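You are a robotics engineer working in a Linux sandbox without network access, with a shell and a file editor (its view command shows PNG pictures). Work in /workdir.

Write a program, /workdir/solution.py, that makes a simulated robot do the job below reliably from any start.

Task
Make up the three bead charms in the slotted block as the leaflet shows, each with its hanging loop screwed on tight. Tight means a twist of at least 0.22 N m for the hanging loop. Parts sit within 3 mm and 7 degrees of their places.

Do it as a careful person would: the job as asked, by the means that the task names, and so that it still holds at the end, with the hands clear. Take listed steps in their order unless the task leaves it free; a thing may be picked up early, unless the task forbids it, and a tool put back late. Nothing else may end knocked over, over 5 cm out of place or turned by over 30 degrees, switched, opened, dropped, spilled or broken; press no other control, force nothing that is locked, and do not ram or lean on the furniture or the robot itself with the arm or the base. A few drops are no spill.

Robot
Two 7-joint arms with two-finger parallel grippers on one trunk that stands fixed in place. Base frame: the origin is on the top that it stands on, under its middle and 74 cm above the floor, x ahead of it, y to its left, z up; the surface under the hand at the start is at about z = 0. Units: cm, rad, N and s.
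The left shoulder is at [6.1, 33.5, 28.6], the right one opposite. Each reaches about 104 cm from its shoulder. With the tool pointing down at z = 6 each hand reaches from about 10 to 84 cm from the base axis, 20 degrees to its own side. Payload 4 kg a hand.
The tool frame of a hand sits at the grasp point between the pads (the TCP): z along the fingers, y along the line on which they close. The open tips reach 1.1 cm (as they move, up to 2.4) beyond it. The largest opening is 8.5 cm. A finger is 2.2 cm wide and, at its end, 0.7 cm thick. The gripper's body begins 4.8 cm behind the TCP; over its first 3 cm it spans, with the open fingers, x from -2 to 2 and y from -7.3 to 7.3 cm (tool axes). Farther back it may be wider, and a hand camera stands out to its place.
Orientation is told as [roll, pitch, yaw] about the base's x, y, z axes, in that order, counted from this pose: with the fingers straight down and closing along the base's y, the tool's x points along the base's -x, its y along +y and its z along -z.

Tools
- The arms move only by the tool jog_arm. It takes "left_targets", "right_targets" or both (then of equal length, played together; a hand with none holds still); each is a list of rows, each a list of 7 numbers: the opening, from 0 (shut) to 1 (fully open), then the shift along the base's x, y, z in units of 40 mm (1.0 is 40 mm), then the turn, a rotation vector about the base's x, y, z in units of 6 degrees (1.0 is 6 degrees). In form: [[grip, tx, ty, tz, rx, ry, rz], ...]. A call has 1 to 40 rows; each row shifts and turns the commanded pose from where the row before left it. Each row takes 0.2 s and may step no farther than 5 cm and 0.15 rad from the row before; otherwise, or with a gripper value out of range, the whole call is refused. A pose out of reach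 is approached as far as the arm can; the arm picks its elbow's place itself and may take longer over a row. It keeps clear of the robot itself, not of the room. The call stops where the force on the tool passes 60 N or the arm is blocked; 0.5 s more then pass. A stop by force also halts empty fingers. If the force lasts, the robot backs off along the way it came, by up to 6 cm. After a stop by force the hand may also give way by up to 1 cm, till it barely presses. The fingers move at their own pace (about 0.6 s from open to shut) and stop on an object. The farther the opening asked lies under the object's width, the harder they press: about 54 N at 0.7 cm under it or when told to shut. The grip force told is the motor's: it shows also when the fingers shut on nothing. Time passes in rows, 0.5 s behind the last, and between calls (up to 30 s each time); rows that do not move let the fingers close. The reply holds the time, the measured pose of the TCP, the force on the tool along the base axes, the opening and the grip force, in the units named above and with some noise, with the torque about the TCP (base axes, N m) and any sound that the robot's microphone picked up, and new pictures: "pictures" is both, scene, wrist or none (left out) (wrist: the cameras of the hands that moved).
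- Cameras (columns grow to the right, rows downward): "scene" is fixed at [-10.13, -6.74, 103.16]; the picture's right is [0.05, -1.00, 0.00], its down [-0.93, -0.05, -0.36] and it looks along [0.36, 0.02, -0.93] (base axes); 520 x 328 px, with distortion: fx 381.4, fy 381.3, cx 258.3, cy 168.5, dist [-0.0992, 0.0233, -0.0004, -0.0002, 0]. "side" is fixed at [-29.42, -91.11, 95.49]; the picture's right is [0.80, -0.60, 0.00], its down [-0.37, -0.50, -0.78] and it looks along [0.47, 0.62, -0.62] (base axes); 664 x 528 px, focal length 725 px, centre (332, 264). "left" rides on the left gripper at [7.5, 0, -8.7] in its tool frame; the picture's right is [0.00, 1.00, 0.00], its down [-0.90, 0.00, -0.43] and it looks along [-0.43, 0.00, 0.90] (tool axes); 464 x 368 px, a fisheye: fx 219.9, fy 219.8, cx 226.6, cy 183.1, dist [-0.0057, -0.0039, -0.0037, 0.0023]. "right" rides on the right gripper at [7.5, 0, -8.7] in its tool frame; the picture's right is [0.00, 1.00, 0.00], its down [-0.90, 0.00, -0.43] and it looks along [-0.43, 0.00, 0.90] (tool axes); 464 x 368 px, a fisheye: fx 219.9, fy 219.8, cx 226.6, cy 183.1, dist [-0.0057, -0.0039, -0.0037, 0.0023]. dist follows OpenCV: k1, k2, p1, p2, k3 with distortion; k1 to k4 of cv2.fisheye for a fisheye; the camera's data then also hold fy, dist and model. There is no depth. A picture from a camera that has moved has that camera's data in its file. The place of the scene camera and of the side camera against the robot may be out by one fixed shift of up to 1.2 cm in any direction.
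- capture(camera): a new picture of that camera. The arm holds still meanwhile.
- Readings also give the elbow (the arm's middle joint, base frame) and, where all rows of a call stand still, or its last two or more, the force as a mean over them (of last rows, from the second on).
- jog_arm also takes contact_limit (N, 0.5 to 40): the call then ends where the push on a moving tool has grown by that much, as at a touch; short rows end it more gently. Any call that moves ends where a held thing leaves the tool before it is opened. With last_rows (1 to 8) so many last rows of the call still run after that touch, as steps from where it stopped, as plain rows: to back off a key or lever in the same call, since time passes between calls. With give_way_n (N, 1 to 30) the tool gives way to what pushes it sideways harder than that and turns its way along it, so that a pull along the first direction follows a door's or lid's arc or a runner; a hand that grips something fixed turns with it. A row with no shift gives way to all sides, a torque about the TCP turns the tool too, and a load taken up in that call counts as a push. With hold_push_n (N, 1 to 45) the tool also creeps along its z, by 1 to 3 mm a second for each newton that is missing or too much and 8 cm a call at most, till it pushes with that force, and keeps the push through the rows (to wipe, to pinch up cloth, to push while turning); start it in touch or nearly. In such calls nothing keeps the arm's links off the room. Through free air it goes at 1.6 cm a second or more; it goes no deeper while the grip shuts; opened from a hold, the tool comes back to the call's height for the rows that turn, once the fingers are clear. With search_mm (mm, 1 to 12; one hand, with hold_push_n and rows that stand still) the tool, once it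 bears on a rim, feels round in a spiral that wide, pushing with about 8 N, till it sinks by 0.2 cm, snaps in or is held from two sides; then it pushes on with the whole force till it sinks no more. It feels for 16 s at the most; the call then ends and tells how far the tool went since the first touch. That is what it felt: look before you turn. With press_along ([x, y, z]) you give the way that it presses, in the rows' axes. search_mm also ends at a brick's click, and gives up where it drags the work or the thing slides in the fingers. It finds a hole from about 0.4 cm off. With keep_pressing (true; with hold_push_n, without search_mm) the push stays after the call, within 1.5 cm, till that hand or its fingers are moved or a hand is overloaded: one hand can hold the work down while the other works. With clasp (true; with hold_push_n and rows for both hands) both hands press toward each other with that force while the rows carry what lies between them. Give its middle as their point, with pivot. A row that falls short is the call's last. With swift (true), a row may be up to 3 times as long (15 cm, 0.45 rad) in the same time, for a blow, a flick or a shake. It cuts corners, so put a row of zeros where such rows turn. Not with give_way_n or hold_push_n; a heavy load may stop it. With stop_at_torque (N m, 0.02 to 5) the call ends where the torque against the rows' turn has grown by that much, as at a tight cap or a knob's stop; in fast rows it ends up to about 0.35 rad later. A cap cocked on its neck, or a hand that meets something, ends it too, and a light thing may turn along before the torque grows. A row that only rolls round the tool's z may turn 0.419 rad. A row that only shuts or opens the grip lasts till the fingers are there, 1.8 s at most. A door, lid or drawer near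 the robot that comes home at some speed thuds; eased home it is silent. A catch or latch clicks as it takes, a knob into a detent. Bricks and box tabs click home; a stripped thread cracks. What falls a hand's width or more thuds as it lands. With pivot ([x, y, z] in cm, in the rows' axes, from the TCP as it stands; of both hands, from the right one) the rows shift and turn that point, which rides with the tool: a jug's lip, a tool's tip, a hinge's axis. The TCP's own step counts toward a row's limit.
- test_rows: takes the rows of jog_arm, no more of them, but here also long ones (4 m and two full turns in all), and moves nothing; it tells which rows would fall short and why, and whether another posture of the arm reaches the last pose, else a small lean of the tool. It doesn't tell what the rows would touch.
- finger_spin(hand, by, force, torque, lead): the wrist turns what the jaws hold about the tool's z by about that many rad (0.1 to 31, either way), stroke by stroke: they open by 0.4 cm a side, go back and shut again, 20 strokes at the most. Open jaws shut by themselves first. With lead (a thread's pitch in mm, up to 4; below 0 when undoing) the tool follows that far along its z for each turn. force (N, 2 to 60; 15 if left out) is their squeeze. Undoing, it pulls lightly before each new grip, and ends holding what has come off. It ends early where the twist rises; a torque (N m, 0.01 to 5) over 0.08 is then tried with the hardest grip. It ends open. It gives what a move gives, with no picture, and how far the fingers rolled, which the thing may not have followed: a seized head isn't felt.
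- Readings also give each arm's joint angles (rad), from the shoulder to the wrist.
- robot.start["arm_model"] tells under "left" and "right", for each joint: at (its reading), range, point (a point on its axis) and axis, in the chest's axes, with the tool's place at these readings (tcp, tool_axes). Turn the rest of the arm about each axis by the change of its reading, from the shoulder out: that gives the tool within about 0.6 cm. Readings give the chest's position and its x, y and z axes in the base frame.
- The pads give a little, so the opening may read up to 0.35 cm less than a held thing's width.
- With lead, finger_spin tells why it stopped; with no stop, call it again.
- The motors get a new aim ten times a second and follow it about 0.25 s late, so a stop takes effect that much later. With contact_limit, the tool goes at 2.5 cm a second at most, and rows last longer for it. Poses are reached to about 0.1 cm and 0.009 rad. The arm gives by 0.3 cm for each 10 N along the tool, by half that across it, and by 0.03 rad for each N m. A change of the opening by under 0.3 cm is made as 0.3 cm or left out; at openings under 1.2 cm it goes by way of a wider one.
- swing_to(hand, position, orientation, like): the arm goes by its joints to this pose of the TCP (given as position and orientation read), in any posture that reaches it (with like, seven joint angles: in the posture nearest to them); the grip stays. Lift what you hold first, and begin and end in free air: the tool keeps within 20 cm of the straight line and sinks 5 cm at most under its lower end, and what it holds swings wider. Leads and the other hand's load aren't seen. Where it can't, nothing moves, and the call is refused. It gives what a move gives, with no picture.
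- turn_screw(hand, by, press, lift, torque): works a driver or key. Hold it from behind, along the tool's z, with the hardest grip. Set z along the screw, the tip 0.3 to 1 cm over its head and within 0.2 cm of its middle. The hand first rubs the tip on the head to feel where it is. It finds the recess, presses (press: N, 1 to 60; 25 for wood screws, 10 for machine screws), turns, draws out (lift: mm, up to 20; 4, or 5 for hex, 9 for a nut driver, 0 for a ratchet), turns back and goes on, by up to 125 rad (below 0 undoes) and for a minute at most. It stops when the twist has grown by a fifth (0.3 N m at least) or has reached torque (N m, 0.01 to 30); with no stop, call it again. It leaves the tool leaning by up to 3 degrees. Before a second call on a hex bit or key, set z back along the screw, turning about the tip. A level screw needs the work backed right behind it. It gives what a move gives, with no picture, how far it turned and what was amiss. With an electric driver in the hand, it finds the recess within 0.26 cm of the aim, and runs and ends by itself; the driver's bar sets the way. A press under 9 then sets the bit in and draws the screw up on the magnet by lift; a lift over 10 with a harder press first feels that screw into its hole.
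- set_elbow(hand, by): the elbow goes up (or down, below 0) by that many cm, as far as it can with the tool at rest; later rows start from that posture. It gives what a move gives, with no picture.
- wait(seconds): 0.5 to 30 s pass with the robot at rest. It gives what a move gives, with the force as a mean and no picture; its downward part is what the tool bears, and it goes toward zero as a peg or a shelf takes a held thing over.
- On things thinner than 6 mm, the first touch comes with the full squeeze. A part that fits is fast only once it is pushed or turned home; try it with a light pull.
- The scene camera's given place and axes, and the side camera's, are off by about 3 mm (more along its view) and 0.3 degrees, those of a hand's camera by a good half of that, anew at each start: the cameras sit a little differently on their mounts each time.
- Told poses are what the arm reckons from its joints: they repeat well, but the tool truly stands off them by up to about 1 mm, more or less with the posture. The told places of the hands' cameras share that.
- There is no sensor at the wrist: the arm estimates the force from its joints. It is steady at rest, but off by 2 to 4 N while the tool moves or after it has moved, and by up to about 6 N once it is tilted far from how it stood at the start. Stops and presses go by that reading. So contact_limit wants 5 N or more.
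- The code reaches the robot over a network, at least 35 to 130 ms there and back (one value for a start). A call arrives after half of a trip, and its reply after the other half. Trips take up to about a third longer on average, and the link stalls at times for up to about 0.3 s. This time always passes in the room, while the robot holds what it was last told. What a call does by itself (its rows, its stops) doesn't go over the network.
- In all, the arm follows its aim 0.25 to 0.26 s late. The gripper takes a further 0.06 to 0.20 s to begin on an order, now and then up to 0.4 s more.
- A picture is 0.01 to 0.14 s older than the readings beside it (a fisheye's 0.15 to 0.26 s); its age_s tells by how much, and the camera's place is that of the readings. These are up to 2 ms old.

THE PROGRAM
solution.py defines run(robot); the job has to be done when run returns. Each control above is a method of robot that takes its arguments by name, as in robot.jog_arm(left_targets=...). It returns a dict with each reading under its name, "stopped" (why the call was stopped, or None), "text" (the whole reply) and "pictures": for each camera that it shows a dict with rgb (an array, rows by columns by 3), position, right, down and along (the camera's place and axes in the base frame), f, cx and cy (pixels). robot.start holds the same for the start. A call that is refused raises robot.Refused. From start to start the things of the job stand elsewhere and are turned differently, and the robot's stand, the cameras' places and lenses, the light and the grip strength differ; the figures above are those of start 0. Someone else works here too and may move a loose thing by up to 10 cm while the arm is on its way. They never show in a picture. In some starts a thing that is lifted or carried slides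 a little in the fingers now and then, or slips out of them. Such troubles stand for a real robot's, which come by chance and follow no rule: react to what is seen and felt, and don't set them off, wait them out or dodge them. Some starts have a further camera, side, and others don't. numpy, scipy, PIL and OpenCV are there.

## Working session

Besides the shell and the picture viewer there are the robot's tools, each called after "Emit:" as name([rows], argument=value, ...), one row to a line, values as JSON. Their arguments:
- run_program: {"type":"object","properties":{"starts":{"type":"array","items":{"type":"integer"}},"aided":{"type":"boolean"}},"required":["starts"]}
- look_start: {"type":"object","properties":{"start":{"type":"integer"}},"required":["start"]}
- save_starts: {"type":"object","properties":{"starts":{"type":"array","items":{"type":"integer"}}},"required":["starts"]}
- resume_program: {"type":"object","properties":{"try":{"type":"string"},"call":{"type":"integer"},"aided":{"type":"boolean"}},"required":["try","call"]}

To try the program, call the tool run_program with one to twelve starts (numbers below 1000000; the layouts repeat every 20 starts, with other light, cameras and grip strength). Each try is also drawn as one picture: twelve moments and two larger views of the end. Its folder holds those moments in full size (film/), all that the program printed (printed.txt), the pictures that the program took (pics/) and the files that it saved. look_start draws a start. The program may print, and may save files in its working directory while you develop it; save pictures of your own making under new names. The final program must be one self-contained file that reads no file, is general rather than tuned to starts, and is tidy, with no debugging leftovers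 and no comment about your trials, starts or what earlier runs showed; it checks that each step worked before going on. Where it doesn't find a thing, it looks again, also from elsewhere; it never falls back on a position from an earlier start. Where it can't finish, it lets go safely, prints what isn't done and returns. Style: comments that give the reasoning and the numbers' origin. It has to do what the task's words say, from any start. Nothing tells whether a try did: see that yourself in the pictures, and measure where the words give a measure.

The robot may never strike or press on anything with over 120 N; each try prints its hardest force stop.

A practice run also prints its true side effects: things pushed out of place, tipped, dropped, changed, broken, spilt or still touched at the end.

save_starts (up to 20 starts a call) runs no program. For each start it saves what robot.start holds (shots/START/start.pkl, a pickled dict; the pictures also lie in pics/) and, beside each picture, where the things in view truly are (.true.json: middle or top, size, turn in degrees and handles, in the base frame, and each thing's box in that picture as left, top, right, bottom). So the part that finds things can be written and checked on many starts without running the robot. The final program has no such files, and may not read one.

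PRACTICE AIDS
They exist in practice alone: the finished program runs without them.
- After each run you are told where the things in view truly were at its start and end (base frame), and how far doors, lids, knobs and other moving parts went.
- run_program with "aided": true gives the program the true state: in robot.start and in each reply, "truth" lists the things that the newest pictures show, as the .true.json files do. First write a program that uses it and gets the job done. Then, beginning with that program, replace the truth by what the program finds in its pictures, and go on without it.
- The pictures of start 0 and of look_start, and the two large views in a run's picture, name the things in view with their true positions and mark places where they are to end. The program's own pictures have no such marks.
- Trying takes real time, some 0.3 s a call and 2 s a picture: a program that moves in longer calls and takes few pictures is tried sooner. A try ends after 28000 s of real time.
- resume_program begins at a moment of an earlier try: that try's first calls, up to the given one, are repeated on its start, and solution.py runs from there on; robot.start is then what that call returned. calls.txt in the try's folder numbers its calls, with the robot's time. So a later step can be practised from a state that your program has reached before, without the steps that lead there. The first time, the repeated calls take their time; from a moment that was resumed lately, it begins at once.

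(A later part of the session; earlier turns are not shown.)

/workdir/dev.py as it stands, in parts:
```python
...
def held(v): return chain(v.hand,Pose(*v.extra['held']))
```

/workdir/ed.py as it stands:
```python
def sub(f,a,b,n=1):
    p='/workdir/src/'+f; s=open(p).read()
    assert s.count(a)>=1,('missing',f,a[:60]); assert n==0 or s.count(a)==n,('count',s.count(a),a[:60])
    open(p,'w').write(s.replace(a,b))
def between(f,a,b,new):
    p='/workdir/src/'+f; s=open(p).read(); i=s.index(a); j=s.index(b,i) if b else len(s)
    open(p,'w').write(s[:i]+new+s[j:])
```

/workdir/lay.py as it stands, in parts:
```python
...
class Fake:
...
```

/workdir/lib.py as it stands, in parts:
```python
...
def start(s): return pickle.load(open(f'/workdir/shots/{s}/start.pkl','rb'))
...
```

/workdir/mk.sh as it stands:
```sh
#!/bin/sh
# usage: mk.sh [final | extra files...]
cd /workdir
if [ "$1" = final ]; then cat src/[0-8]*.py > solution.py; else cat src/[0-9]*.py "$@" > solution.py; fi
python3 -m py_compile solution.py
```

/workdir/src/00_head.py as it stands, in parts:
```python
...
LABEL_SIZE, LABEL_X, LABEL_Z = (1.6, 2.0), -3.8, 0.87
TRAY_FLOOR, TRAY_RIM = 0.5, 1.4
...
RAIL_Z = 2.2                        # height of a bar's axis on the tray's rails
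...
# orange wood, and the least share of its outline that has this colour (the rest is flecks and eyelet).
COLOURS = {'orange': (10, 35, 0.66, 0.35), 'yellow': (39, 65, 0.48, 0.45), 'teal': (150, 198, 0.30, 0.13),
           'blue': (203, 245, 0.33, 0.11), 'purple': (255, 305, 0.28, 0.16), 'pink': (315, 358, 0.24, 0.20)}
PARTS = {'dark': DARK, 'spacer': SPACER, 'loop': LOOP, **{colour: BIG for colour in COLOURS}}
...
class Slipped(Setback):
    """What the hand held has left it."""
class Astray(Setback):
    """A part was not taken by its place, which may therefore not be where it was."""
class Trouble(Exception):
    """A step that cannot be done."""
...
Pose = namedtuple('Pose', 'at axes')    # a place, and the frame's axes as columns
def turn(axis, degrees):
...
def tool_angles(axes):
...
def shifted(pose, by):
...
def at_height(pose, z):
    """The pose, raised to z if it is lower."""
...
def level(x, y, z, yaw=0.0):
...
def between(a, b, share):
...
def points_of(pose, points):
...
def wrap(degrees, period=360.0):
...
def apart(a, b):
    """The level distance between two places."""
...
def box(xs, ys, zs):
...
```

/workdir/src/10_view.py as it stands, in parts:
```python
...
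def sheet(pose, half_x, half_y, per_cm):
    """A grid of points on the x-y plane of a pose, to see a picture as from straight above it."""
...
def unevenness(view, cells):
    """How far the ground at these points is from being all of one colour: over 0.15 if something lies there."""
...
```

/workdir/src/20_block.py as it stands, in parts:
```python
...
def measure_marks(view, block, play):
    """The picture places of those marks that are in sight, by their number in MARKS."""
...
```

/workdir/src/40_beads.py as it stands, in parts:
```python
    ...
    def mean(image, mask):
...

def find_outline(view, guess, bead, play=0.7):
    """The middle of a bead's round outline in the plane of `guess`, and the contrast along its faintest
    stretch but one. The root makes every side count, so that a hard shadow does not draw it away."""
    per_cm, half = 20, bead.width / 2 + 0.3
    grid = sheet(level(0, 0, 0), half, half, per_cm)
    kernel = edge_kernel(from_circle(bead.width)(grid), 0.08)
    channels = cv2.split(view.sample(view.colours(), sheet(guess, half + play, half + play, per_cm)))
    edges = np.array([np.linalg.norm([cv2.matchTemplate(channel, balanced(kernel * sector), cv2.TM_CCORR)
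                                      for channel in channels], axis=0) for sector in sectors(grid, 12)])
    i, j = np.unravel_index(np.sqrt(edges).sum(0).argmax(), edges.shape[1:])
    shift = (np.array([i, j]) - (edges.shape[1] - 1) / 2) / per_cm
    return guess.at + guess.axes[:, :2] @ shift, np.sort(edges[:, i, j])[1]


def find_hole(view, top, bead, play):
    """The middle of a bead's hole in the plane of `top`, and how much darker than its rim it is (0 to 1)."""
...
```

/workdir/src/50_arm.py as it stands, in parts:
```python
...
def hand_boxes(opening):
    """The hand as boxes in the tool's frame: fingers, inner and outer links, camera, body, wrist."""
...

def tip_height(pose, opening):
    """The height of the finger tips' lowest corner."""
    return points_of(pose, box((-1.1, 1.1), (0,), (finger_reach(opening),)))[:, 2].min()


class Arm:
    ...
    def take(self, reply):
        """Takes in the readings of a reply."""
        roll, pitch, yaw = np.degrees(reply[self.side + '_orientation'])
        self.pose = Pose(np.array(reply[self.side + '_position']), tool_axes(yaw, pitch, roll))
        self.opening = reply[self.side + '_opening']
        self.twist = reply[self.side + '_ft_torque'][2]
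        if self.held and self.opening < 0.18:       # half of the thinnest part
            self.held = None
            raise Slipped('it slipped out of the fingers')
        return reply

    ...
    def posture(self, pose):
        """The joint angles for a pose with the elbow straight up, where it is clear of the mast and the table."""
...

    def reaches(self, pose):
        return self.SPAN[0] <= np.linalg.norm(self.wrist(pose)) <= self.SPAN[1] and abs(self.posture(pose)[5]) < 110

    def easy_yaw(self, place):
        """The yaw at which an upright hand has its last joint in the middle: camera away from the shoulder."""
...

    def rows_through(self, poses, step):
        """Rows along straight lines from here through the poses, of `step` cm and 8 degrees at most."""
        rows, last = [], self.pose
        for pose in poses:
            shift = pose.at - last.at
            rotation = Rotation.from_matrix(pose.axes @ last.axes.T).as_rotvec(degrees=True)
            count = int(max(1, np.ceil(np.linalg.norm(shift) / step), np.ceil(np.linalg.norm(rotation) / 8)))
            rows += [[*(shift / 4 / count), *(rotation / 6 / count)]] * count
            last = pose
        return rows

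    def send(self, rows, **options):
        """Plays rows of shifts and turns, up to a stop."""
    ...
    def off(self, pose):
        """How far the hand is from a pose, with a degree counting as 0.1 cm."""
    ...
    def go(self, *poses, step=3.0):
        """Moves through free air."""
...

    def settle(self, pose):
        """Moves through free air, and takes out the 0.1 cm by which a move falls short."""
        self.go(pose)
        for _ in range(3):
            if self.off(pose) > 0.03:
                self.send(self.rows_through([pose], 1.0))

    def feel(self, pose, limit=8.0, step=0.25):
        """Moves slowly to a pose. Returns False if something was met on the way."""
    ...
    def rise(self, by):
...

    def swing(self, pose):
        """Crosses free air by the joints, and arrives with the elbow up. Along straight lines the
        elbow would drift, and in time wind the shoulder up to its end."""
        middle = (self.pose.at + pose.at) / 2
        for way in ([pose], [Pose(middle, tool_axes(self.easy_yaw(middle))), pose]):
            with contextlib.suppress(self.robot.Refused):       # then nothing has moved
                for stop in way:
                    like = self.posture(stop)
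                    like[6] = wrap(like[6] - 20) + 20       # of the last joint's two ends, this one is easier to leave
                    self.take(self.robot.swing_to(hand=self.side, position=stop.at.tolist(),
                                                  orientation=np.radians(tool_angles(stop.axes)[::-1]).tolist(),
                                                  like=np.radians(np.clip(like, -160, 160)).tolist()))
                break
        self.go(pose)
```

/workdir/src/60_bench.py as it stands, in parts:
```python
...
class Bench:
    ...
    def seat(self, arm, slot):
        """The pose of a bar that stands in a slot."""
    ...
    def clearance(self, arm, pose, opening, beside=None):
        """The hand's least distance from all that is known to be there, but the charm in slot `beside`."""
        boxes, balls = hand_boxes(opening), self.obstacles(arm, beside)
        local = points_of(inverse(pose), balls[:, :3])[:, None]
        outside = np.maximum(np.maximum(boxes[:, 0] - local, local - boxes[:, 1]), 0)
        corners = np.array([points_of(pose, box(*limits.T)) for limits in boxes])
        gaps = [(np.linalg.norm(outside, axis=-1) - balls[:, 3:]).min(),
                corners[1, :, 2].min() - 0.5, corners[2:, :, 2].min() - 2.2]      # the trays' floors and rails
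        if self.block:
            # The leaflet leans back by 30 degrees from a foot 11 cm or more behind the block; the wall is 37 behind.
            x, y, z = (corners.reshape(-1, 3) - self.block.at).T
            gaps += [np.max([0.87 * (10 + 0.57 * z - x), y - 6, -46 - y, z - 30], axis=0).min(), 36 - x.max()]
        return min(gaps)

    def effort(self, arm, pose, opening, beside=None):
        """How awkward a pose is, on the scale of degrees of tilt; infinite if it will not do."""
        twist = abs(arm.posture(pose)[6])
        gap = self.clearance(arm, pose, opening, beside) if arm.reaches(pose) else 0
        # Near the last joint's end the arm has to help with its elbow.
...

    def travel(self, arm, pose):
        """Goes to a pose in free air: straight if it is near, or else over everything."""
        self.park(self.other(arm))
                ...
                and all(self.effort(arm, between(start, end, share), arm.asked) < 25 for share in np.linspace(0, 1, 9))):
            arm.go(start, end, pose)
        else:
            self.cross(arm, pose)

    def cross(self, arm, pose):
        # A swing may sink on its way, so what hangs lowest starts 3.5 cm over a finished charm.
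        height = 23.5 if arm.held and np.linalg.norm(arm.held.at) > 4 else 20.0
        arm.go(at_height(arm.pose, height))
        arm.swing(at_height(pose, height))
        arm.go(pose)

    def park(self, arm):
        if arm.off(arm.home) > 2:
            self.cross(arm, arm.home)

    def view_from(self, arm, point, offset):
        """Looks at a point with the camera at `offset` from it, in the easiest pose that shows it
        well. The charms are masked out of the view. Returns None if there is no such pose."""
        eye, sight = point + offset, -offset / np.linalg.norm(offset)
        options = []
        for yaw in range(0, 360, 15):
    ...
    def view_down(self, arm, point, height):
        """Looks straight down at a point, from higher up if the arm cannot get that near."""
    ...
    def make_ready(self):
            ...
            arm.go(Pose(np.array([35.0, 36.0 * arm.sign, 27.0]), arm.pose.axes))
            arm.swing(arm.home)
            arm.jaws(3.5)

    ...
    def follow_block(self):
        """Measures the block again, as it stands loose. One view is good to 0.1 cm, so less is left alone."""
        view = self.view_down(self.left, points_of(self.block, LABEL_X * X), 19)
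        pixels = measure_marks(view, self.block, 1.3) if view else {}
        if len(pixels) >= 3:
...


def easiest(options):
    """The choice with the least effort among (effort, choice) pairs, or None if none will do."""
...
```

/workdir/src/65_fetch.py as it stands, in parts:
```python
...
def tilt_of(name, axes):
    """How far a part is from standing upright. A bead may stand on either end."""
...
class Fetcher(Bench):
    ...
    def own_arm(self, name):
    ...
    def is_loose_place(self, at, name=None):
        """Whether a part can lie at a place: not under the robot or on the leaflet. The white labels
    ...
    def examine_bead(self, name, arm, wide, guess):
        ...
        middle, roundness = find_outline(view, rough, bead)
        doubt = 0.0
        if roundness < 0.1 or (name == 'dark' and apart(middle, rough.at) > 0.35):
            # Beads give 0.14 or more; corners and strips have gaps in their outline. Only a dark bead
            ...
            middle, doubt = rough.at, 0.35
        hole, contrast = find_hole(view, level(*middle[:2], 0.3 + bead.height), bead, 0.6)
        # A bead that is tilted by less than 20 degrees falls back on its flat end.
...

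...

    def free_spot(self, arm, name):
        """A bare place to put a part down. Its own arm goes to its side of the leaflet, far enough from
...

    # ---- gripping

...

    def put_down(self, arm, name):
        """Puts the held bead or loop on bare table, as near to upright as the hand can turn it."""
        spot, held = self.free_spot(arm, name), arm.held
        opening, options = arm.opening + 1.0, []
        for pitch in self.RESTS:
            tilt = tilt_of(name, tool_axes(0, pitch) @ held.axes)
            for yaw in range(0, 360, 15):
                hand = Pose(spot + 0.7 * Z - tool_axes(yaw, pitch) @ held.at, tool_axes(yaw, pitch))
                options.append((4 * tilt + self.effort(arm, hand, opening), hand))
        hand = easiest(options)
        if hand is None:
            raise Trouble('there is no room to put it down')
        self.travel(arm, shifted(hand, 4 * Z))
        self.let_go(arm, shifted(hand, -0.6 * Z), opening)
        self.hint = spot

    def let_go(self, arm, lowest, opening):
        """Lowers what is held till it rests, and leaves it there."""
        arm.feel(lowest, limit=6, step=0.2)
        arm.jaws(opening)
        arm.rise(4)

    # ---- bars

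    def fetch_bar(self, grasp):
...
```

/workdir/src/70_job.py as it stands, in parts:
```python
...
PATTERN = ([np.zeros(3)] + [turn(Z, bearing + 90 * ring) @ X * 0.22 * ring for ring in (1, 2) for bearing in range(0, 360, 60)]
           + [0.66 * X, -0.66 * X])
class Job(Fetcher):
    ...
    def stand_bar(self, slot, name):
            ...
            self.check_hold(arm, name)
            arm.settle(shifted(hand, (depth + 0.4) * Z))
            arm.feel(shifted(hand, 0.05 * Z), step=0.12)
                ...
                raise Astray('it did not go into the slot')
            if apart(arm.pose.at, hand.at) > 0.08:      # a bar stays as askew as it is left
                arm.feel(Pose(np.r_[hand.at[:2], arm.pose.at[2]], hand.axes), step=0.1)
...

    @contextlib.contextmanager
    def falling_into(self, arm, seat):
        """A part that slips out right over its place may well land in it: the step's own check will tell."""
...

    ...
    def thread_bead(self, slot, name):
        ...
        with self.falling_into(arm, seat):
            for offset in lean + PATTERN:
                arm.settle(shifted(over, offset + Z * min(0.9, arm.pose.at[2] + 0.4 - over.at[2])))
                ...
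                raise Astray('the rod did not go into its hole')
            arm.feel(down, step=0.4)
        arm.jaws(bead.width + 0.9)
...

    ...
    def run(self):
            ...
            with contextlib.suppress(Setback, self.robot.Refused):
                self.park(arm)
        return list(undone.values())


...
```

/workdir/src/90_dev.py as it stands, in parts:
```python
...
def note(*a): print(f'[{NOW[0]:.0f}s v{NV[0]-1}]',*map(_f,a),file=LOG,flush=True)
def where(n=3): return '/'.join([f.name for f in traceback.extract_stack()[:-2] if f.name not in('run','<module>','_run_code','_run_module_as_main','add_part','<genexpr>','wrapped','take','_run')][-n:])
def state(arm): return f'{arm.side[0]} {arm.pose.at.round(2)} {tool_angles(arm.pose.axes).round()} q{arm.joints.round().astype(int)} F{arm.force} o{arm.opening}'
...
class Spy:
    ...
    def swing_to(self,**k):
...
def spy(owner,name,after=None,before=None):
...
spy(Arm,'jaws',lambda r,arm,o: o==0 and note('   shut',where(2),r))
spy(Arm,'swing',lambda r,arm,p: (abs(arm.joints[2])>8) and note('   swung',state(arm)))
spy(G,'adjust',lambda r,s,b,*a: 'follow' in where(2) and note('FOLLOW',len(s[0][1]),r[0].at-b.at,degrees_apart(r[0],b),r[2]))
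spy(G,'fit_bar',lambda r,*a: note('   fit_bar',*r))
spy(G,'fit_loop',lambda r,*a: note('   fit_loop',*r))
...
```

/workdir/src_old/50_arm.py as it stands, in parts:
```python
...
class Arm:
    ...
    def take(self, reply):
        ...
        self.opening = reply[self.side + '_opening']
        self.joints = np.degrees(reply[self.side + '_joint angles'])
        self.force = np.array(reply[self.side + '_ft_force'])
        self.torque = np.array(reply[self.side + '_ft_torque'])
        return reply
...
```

```bash
cd /workdir && cat > e9.py <<'E'
from ed import *
sub('00_head.py',"0.66, 0.35), 'yellow': (39, 65, 0.48, 0.45)","0.66, 0.28), 'yellow': (39, 65, 0.48, 0.42)")
sub('00_head.py',"0.33, 0.11), 'purple'","0.33, 0.09), 'purple'")
sub('40_beads.py',"def find_outline(view, guess, bead, play=0.7):","def find_outline(view, guess, bead):")
sub('40_beads.py',"    per_cm, half = 20, bead.width / 2 + 0.3\n","    per_cm, half, play = 20, bead.width / 2 + 0.3, 0.3      # spot_beads is good to 0.2 cm\n")
f='50_arm.py'
sub(f,'''        self.opening = reply[self.side + '_opening']
''','''        self.joints = np.degrees(reply[self.side + '_joint angles'])
        self.opening = reply[self.side + '_opening']
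''')
sub(f,'''    def reaches(self, pose):''','''    def pose_at(self, joints):
        """The hand's pose at these joint angles, to about 1 cm."""
        bearing, lean, swivel, bend, roll, droop, twist = joints * (-self.sign, 1, self.sign, 1, self.sign, 1, self.sign)
        upper = turn(Z, bearing) @ turn(Y, lean)
        fore = upper @ turn(Z, swivel) @ turn(Y, bend)
        axes = fore @ turn(Z, roll) @ turn(Y, droop) @ turn(Z, twist + 180)
        return Pose(self.shoulder + (self.UPPER * upper + self.FORE * fore + self.HAND * axes) @ Z, axes)

    def reaches(self, pose):''')
sub(f,'''    def rows_through(''','''    def drawn_in(self, pose):
        """An easy pose on the same bearing from the shoulder, where the hand can swing all round."""
        out = (pose.at - self.shoulder) * (1, 1, 0)
        return Pose(pose.at + out * (28 / np.linalg.norm(out) - 1), tool_axes(self.easy_yaw(pose.at)))

    def rows_through(''')
sub(f,'''    def settle(self, pose):''','''    def descend(self, pose):
        """Comes down through what should be free air, slowly enough to stop short if it is not."""
        if self.off(pose) > 0.3:
            self.send(self.rows_through([pose], 0.5), contact_limit=20)
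        if self.off(pose) > 0.6:
            raise Astray(f'something is in the way of the {self.side} hand')

    def settle(self, pose):''')
between(f,"    def swing(self, pose):",None,'''    def swing_joints(self, pose):
        joints = self.posture(pose)
        joints[6] = wrap(joints[6] - 20) + 20       # of the last joint's two ends, this one is easier to leave
        return np.clip(joints, -160, 160)

    def swing(self, pose):
        """Crosses free air by the joints, and arrives with the elbow up. Along straight lines the elbow
        would drift, and in time wind the shoulder up to its end. Returns False if it finds no way."""
        try:
            self.take(self.robot.swing_to(hand=self.side, position=pose.at.tolist(),
                                          orientation=np.radians(tool_angles(pose.axes)[::-1]).tolist(),
                                          like=np.radians(self.swing_joints(pose)).tolist()))
        except self.robot.Refused:
            return False
        return True


''')
f='60_bench.py'
sub(f,"            arm.go(start, end, pose)\n","            arm.go(start, end)\n            arm.descend(pose)\n")
between(f,"    def cross(self, arm, pose):","    def park(",'''    def cross(self, arm, pose):
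        """Rises, swings across and comes down. A swing bows out from the shoulder; if that would
        bring the hand near the leaflet, it is drawn in first."""
        # A swing may sink on its way, so what hangs lowest starts 3.5 cm over a finished charm.
        height = 23.5 if arm.held and np.linalg.norm(arm.held.at) > 4 else 20.0
        arm.go(at_height(arm.pose, height))
        end = at_height(pose, height)
        way = map(arm.pose_at, np.linspace(arm.joints, arm.swing_joints(end), 25))
        if min(self.room(hand, arm.asked) for hand in way) < 2 or not arm.swing(end):
            for stop in (arm.drawn_in(arm.pose), arm.drawn_in(end), end):
                if not arm.swing(stop):
                    arm.go(stop)
        arm.go(end)
        arm.descend(pose)

''')
between(f,"        corners = np.array([points_of(pose, box","    def effort(",'''        lowest = hand_corners(pose, opening)[..., 2].min(1)
        return min((np.linalg.norm(outside, axis=-1) - balls[:, 3:]).min(), self.room(pose, opening),
                   lowest[1] - TRAY_FLOOR, lowest[2:].min() - RAIL_Z)

    def room(self, pose, opening):
        """The hand's least distance from the wall, 37 cm behind the block, and from the leaflet's stand.
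        That is light, 30 cm high, and leans back by 30 degrees from a foot 11 cm or more behind the block."""
        if self.block is None:
            return np.inf
        x, y, z = (hand_corners(pose, opening).reshape(-1, 3) - self.block.at).T
        return min(np.max([0.87 * (10 + 0.57 * z - x), y - 6, -46 - y, z - 30], axis=0).min(), 36 - x.max())

''')
sub('50_arm.py','''def tip_height(''','''def hand_corners(pose, opening):
    return np.array([points_of(pose, box(*limits.T)) for limits in hand_boxes(opening)])


def tip_height(''')
sub(f,"            arm.swing(arm.home)\n","            self.park(arm)\n")
sub(f,'''        view = self.view_down(self.left, points_of(self.block, LABEL_X * X), 19)
        pixels = measure_marks(view, self.block, 1.3) if view else {}''','''        view = self.view_down(self.left, points_of(self.block, LABEL_X * X), 26)     # the fingers stay over the charms
        pixels = measure_marks(view, self.block, 2.5) if view else {}''')
f='65_fetch.py'
between(f,"        doubt = 0.0\n        if roundness","        hole, contrast = find_hole(view, level(*middle",'''        if name == 'spacer' and roundness < 0.15:       # spacers give 0.22 or more; white corners and strips have gaps
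            return None
        doubt = 0.0
        if name == 'dark' and roundness < 0.1:
            # On wood a dark bead merges with its shadow: its colour places it, and its hole has to prove it.
            middle, doubt = rough.at, 0.35
''')
between(f,"    def free_spot(","    # ---- gripping",'''    def free_spot(self, arm, area):
        """The barest place within 6 cm of an area's middle."""
        view = self.view_down(arm, area, 19)
        if view is None:
            raise Trouble('there is no room to put it down')
        return min((area + y * Y for y in range(-6, 7, 2)),
                   key=lambda spot: unevenness(view, sheet(level(*spot), 3.5, 3.5, 6)) + 0.01 * apart(spot, area))

''')
between(f,"    def put_down(","    def let_go(",'''    def put_down(self, arm, name):
        """Puts the held bead or loop on bare table, as near to upright as the hand can turn it. Both arms
        reach the front of the block; beside the leaflet is far enough out for a hand to tilt all the way."""
        held, opening, (x, y, _) = arm.held, arm.opening + 1.0, self.block.at

        def options(spot):
            for pitch in self.RESTS:
                tilt = tilt_of(name, tool_axes(0, pitch) @ held.axes)
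                for axes in (tool_axes(yaw, pitch) for yaw in range(0, 360, 15)):
                    hand = Pose(spot + 0.7 * Z - axes @ held.at, axes)
                    yield 4 * tilt + self.effort(arm, hand, opening), hand

        area = np.array([max(15.0, x - 13), np.clip(y, -3, 3), 0])
        if arm is self.own_arm(name) and min(effort for effort, _ in options(area)) > 30:
            area = np.array([53.0, y + (22 if arm is self.left else -58), 0])
        spot = self.free_spot(arm, area)
        hand = easiest(options(spot))
        if hand is None:
            raise Trouble('there is no room to put it down')
        self.travel(arm, shifted(hand, 4 * Z))
        self.let_go(arm, shifted(hand, -0.6 * Z), opening)
        self.hint = spot

''')
f='70_job.py'
between(f,"            arm.settle(shifted(hand, (depth + 0.4) * Z))","            if apart(arm.pose.at, hand.at) > 0.08",'''            # The paddle's tapered end finds the slot's length by itself, but its width only from 0.1 cm off.
            offsets = np.outer([0, -1, 1, -2, 2, -3, 3], 0.15 * seat.axes[:, 0])
            if not self.probe(arm, shifted(hand, depth * Z), offsets):
                raise Astray('it did not go into the slot')
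            arm.feel(Pose(np.r_[arm.pose.at[:2], hand.at[2] + 0.05], hand.axes), step=0.12)
''')
sub(f,'''    @contextlib.contextmanager
    def falling_into''','''    def probe(self, arm, over, offsets):
        """Feels for a hole at one offset after another. Returns whether the held part has sunk in at one."""
        for offset in offsets:
            arm.settle(shifted(over, offset + Z * min(0.9, arm.pose.at[2] + 0.4 - over.at[2])))
            if arm.feel(shifted(over, offset - 1.2 * Z), limit=6, step=0.14):
                return True
        return False

    @contextlib.contextmanager
    def falling_into''')
between(f,"            for offset in lean + PATTERN:","            arm.feel(down",'''            if not self.probe(arm, over, lean + PATTERN):
                raise Astray('the rod did not go into its hole')
''')
sub('90_dev.py',"spy(Arm,'swing',lambda r,arm,p: (abs(arm.joints[2])>8) and note('   swung',state(arm)))","spy(Arm,'swing',lambda r,arm,p: (abs(arm.joints[2])>8) and note('   swung',state(arm)))\nspy(Arm,'drawn_in',lambda r,arm,p: note('   DRAWN IN',p.at))\nspy(Job,'sweep_clear',lambda r,job,f,p: note('SWEPT',state(f.arm)))")
E
python3 e9.py; ./mk.sh; cat > t54.py <<'E'
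# routes between random working poses: least room along the way
from lay import *
rng=np.random.default_rng(0)
J=Job(Fake(5)); res=[]
for k in range(700):
    J.block=J.left.block=J.right.block=level(rng.choice([27.7,32.7,37.7]),rng.uniform(-9,11),0)
    arm=(J.left,J.right)[k%2]; arm.asked=3.5
    def rnd():
        while True:
            p=Pose(np.array([rng.uniform(10,58),arm.sign*rng.uniform(-18,70),rng.uniform(3,16)]),tool_axes(rng.uniform(0,360),rng.choice([0,0,rng.uniform(-33,57)])))
            if J.is_loose_place(p.at) and J.effort(arm,p,3.5)<25: return at_height(p,20)
    a,b=rnd(),rnd()
    def gaps(ps):
        q=[arm.swing_joints(p) for p in ps]; W=[arm.pose_at(j) for u,v in zip(q,q[1:]) for j in np.linspace(u,v,20)]
        return min(J.room(h,3.5) for h in W),min(J.clearance(arm,h,3.5) for h in W),min(tip_height(h,3.5) for h in W)
    d=gaps([a,b]); r=d if d[0]>=2 else gaps([a,arm.drawn_in(a),arm.drawn_in(b),b])
    res.append((d[0],*r))
    if r[0]<0 or r[1]<-1: print(arm.side,J.block.at,a.at,tool_angles(a.axes),b.at,tool_angles(b.axes),np.array(d),np.array(r))
res=np.array(res); print((res[:,0]<2).mean(),(res[:,0]<0).mean(),np.percentile(res[:,1:],[0,1,5],axis=0))
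E
python3 t54.py | tail -24
```

```text
right [27.7  -8.38  0.  ] [11.2  13.94 20.  ] [-170.7    56.47    0.  ] [ 11.   -62.28  20.  ] [148.97   0.     0.  ] [-1.03 -1.03 16.05] [ 7.73 -2.63 16.26]
0.18285714285714286 0.12428571428571429 [[ 0.75 -2.63 14.38]
 [ 1.26  0.94 16.22]
 [ 2.56  2.24 17.01]]
```

```bash
cd /workdir && python3 - <<'E'
import glob,re,collections
for d in sorted(glob.glob('runs/02[79]_*')):
    z=[m[1] for l in open(d+'/log.txt') for m in [re.search(r'stand_bar/feel/send l \[ *\S+ +\S+ +([\d.]+)',l)] if m]
    print(d[5:],' '.join(z))
E
python3 - <<'E'
from ed import *
sub('50_arm.py','''        if self.off(pose) > 0.6:
            raise Astray''','''        if self.off(pose) > 0.6:
            self.rise(2)
            raise Astray''')
E
python3 rolls.py 029 | tail -30 | cut -c1-200; grep -h 'fit leave' runs/029_*/log.txt | sed -E 's/.*> //' | tr '\n' ';' | cut -c1-1500
```

```text
027_start1 8.77 8.77
027_start11 8.73 8.73
027_start12 8.67 8.67
027_start13 
027_start2 
027_start4 9. 8.99 9.19 9.19
027_start5 
027_start7 
027_start8 7.5 8.73
027_start9 
029_start12 8.78 8.38 8.75 8.75
029_start13 
029_start14 8.75 8.75
029_start15 8.7
029_start16 
029_start17 
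029_start18 8.71 8.72
029_start19 
029_start4 
029_start5 8.76 8.72
029_start9 8.72 8.72
12 loop1 2174 ('-95.0', '1') | 15 -2 7 -10 18 20 26 25+6 28+6 24+6 38+6 38+6 34+6 42+9 42+12 64+18
12 loop2 2171 ('-95.0', '1') 9 | 3 2 6 1 2 1 16 9 6 21+6 23+6 18+6 9+6 19+6 37+9
12 loop3 2171 ('-95.0', '1') 8 | -5 3 3 5 -9 0 19 10 -6 15 17 2+6 23+6 25+6 42+9
13 loop1 2174 ('-95.0', '0') | -4 -10 -8 -7 4 6 9 15 28 30 28+6 31+6 32+6 34+6 44+6 55+12
13 loop2 2171 ('-95.0', '0') 2 | -5 1 -4 -5 3 3 2 3 10 17 14 17 11 29+6 54+9
13 loop3 2171 ('-95.0', '0') 2 | -1 6 6 6 8 7 6 10 18 20 23 23+6 22+6 38+6 53+9
14 loop1 2174 ('-95.0', '0') | 19 17 3 26 25 29 37 24 36+5 27+5 47+5 56+5 49+5 50+5 57+7 56+13
14 loop2 2174 ('-95.0', '0') | 14 20 19 12 28 16 23 12 23 21 22 25 40 31+5 45+7 45+13
14 loop3 2174 ('-95.0', '0') | 10 14 1 10 26 19 28 16 16 32 38+5 36+5 42+5 30+5 52+7 49+13
16 loop1 2171 ('-94.0', '0') 13 | 15 23 11 22 27 24 43 41 56+6 37+6 44+6 54+6 54+6 50+6 64+9
16 loop2 2171 ('-95.0', '0') 29 | 24 20 24 26 23 27 31 32 40 37 48 46 45 61+6 71+9
16 loop3 2171 ('-95.0', '0') 12 | 16 13 24 20 27 34 33 39 43 41 58+6 38+6 44+6 47+6 69+9
17 loop1 2171 ('-94.0', '0') 2 | -7 -6 4 37 25 8 16 18+5 23+5 42+5 42+5 52+5 39+5 53+7 55+13
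17 loop2 2174 ('-95.0', '0') | -5 1 -1 -4 7 11 20 33 27 6 19 26 48 44+5 56+7 51+13
17 loop3 2174 ('-94.0', '0') | -10 -20 -6 10 -5 1 30 28 17 25 41+5 28+5 25+5 39+5 54+7 68+13
19 loop1 2171 ('-95.0', '0') 13 | 19 9 20 31 23 32 34 26 38+5 37+5 35+5 38+5 43+5 51+5 54+13
19 loop2 2174 ('-95.0', '0') | 14 12 7 6 25 25 30 22 16 31 18 27 41 58+5 59+8 66+18
19 loop3 2174 ('-95.0', '0') | 14 16 21 19 19 10 22 27 39 31 36+5 43+5 30+5 49+5 47+8 51+18
4 loop1 2171 ('-95.0', '0') 4 | -3 -7 -3 1 5 17 12 11 6 12 29 35 37 37 51+8
4 loop2 2171 ('-95.0', '0') -1 | -3 -8 -6 2 0 9 4 5 11 16 19 24 23 33 47+8
4 loop3 2171 ('-95.0', '0') 3 | -11 -2 -2 -6 -4 3 5 12 12 12 9 8 11 41 57+8
5 loop1 2174 ('-94.0', '0') | 12 -1 6 20 14 21 10 11 19+4 32+4 61+4 47+4 35+4 47+4 66+8 44+12
5 loop2 2174 ('-95.0', '0') | 2 9 -8 10 11 11 12 21 32 27 35+4 43+4 32+4 35+4 58+8 40+12
5 loop3 2174 ('-94.0', '0') | 3 13 8 -5 8 13 30 19 22 21 38 23 12+4 32+4 55+8 61+12
9 loop1 2174 ('-94.0', '0') | 7 9 6 8 15 20 31 32 43+3 43+3 43+3 51+3 44+3 51+3 54+7 41+10
9 loop2 2171 ('-94.0', '0') -6 | 11 4 9 15 16 6 16 17 24 26+3 25+3 29+3 31+3 48+3 61+10
9 loop3 2174 ('-95.0', '0') | 7 0 -3 4 15 8 18 8 20 28 25 25 30 44+3 55+7 49+18
0.93 106.30 moved [ 0.14 -0.    0.  ];0.91 154.62 moved [ 0.12 -0.    0.  ];0.77 35.37 moved [ 0.17 -0.    0.  ];0.95 128.47 moved [0.05 0.   0.  ];0.90 191.38 moved [0.02 0.   0.  ];0.76 57.17 moved [0.02 0.   0.  ];0.95 118.63 moved [-0.02  0.    0.  ];0.93 186.84 moved [ 0.02 -0.    0.  ];0.80 41.45 moved [ 0.02 -0.    0.  ];0.95 153.98 moved [-0.01  0.    0.  ];0.94 246.76 moved [ 0.01 -0.    0.  ];0.63 26.00 moved [ 0.03 -0.    0.  ];0.93 90.43 moved [0.05 0.   0.  ];0.91 133.37 moved [0.01 0.   0.  ];0.82 36.69 moved [0.03 0.   0.  ];0.94 100.57 moved [ 0.05 -0.    0.  ];0.92 141.04 moved [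 0.03 -0.    0.  ];0.80 42.75 moved [ 0.01 -0.    0.  ];0.90 74.12 moved [ 0.02 -0.    0.  ];0.93 138.92 moved [-0.  0.  0.];0.82 27.44 moved [-0.05  0.    0.  ];0.93 95.81 moved [-0.  0.  0.];0.93 212.48 moved [ 0.06 -0.    0.  ];0.77 56.47 moved [ 0.01 -0.    0.  ];0.96 105.83 moved [-0.01  0.    0.  ];0.94 188.08 moved [ 0.04 -0.    0.  ];0.78 45.94 moved [ 0.06 -0.    0.  ];
```

```bash
cd /workdir && cat > ex/stress.py <<'E'
LIMIT[0]=3000
def _noscrew(self,slot,ring): self.left.rise(3)
Job.screw_loop=_noscrew; Job.leave_upright=lambda *a: None
_travel=Job.travel; _add=Job.add_part; _jrun=Job.run; OUT=[]
def _stress_travel(self,arm,pose):
    if arm.held and self.todo and 'put_down' not in where(4) and 'lay_bar' not in where(4):
        share,z,tilt=self.todo.pop(); p=arm.pose.at+share*(pose.at-arm.pose.at); p[2]=max(z,arm.pose.at[2])
        axes=turn(turn(Z,self.rng.uniform(0,360))@X,tilt)@(between(arm.pose,pose,share).axes if share else arm.pose.axes)
        for k in (1,0.5,0):
            q=between(Pose(p,arm.pose.axes if not share else between(arm.pose,pose,share).axes),Pose(p,axes),k)
            if self.effort(arm,q,4)<40: break
        (self.cross if share else lambda a,q: a.go(q))(arm,q)
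        note('DROP',STEP[0],p,tilt*k); arm.asked=arm.opening+1.5; arm.held=None; arm.send([[0]*6]); arm.asked=0; arm.send([[0]*6]*3)
        raise Slipped('on purpose')
    return _travel(self,arm,pose)
def _stress_add(self,slot,name):
    self.todo=[[(0,9,20),(0,20,25),(0.4,20,25),(0.7,20,25)][self.rng.integers(4)]] if self.rng.random()<(0.5 if name=='loop' else 0.3) else []
    t=NOW[0]; n=len(EVENTS); was=bool(self.todo)
    try: _add(self,slot,name); ok=''
    except Trouble: ok='FAIL'; raise
    finally:
        if was or len(EVENTS)>n: OUT.append(f'{name}{slot+1}:{len(EVENTS)-n}/{NOW[0]-t:.0f}s{locals().get("ok","X")}')
def _stress_run(self):
    self.todo=[]; self.rng=np.random.default_rng(int(abs(self.robot.start['left_position'][0])*100)+SEED)
    try: return _jrun(self)
    finally: print(*OUT); EVENTS[:]=[e for e in EVENTS if 'leant' in e or 'force' in e or 'refused' in e]
SEED=0
Job.travel=_stress_travel; Job.add_part=_stress_add; Job.run=_stress_run
E
./mk.sh ex/stress.py
```

```text
(no output)
```

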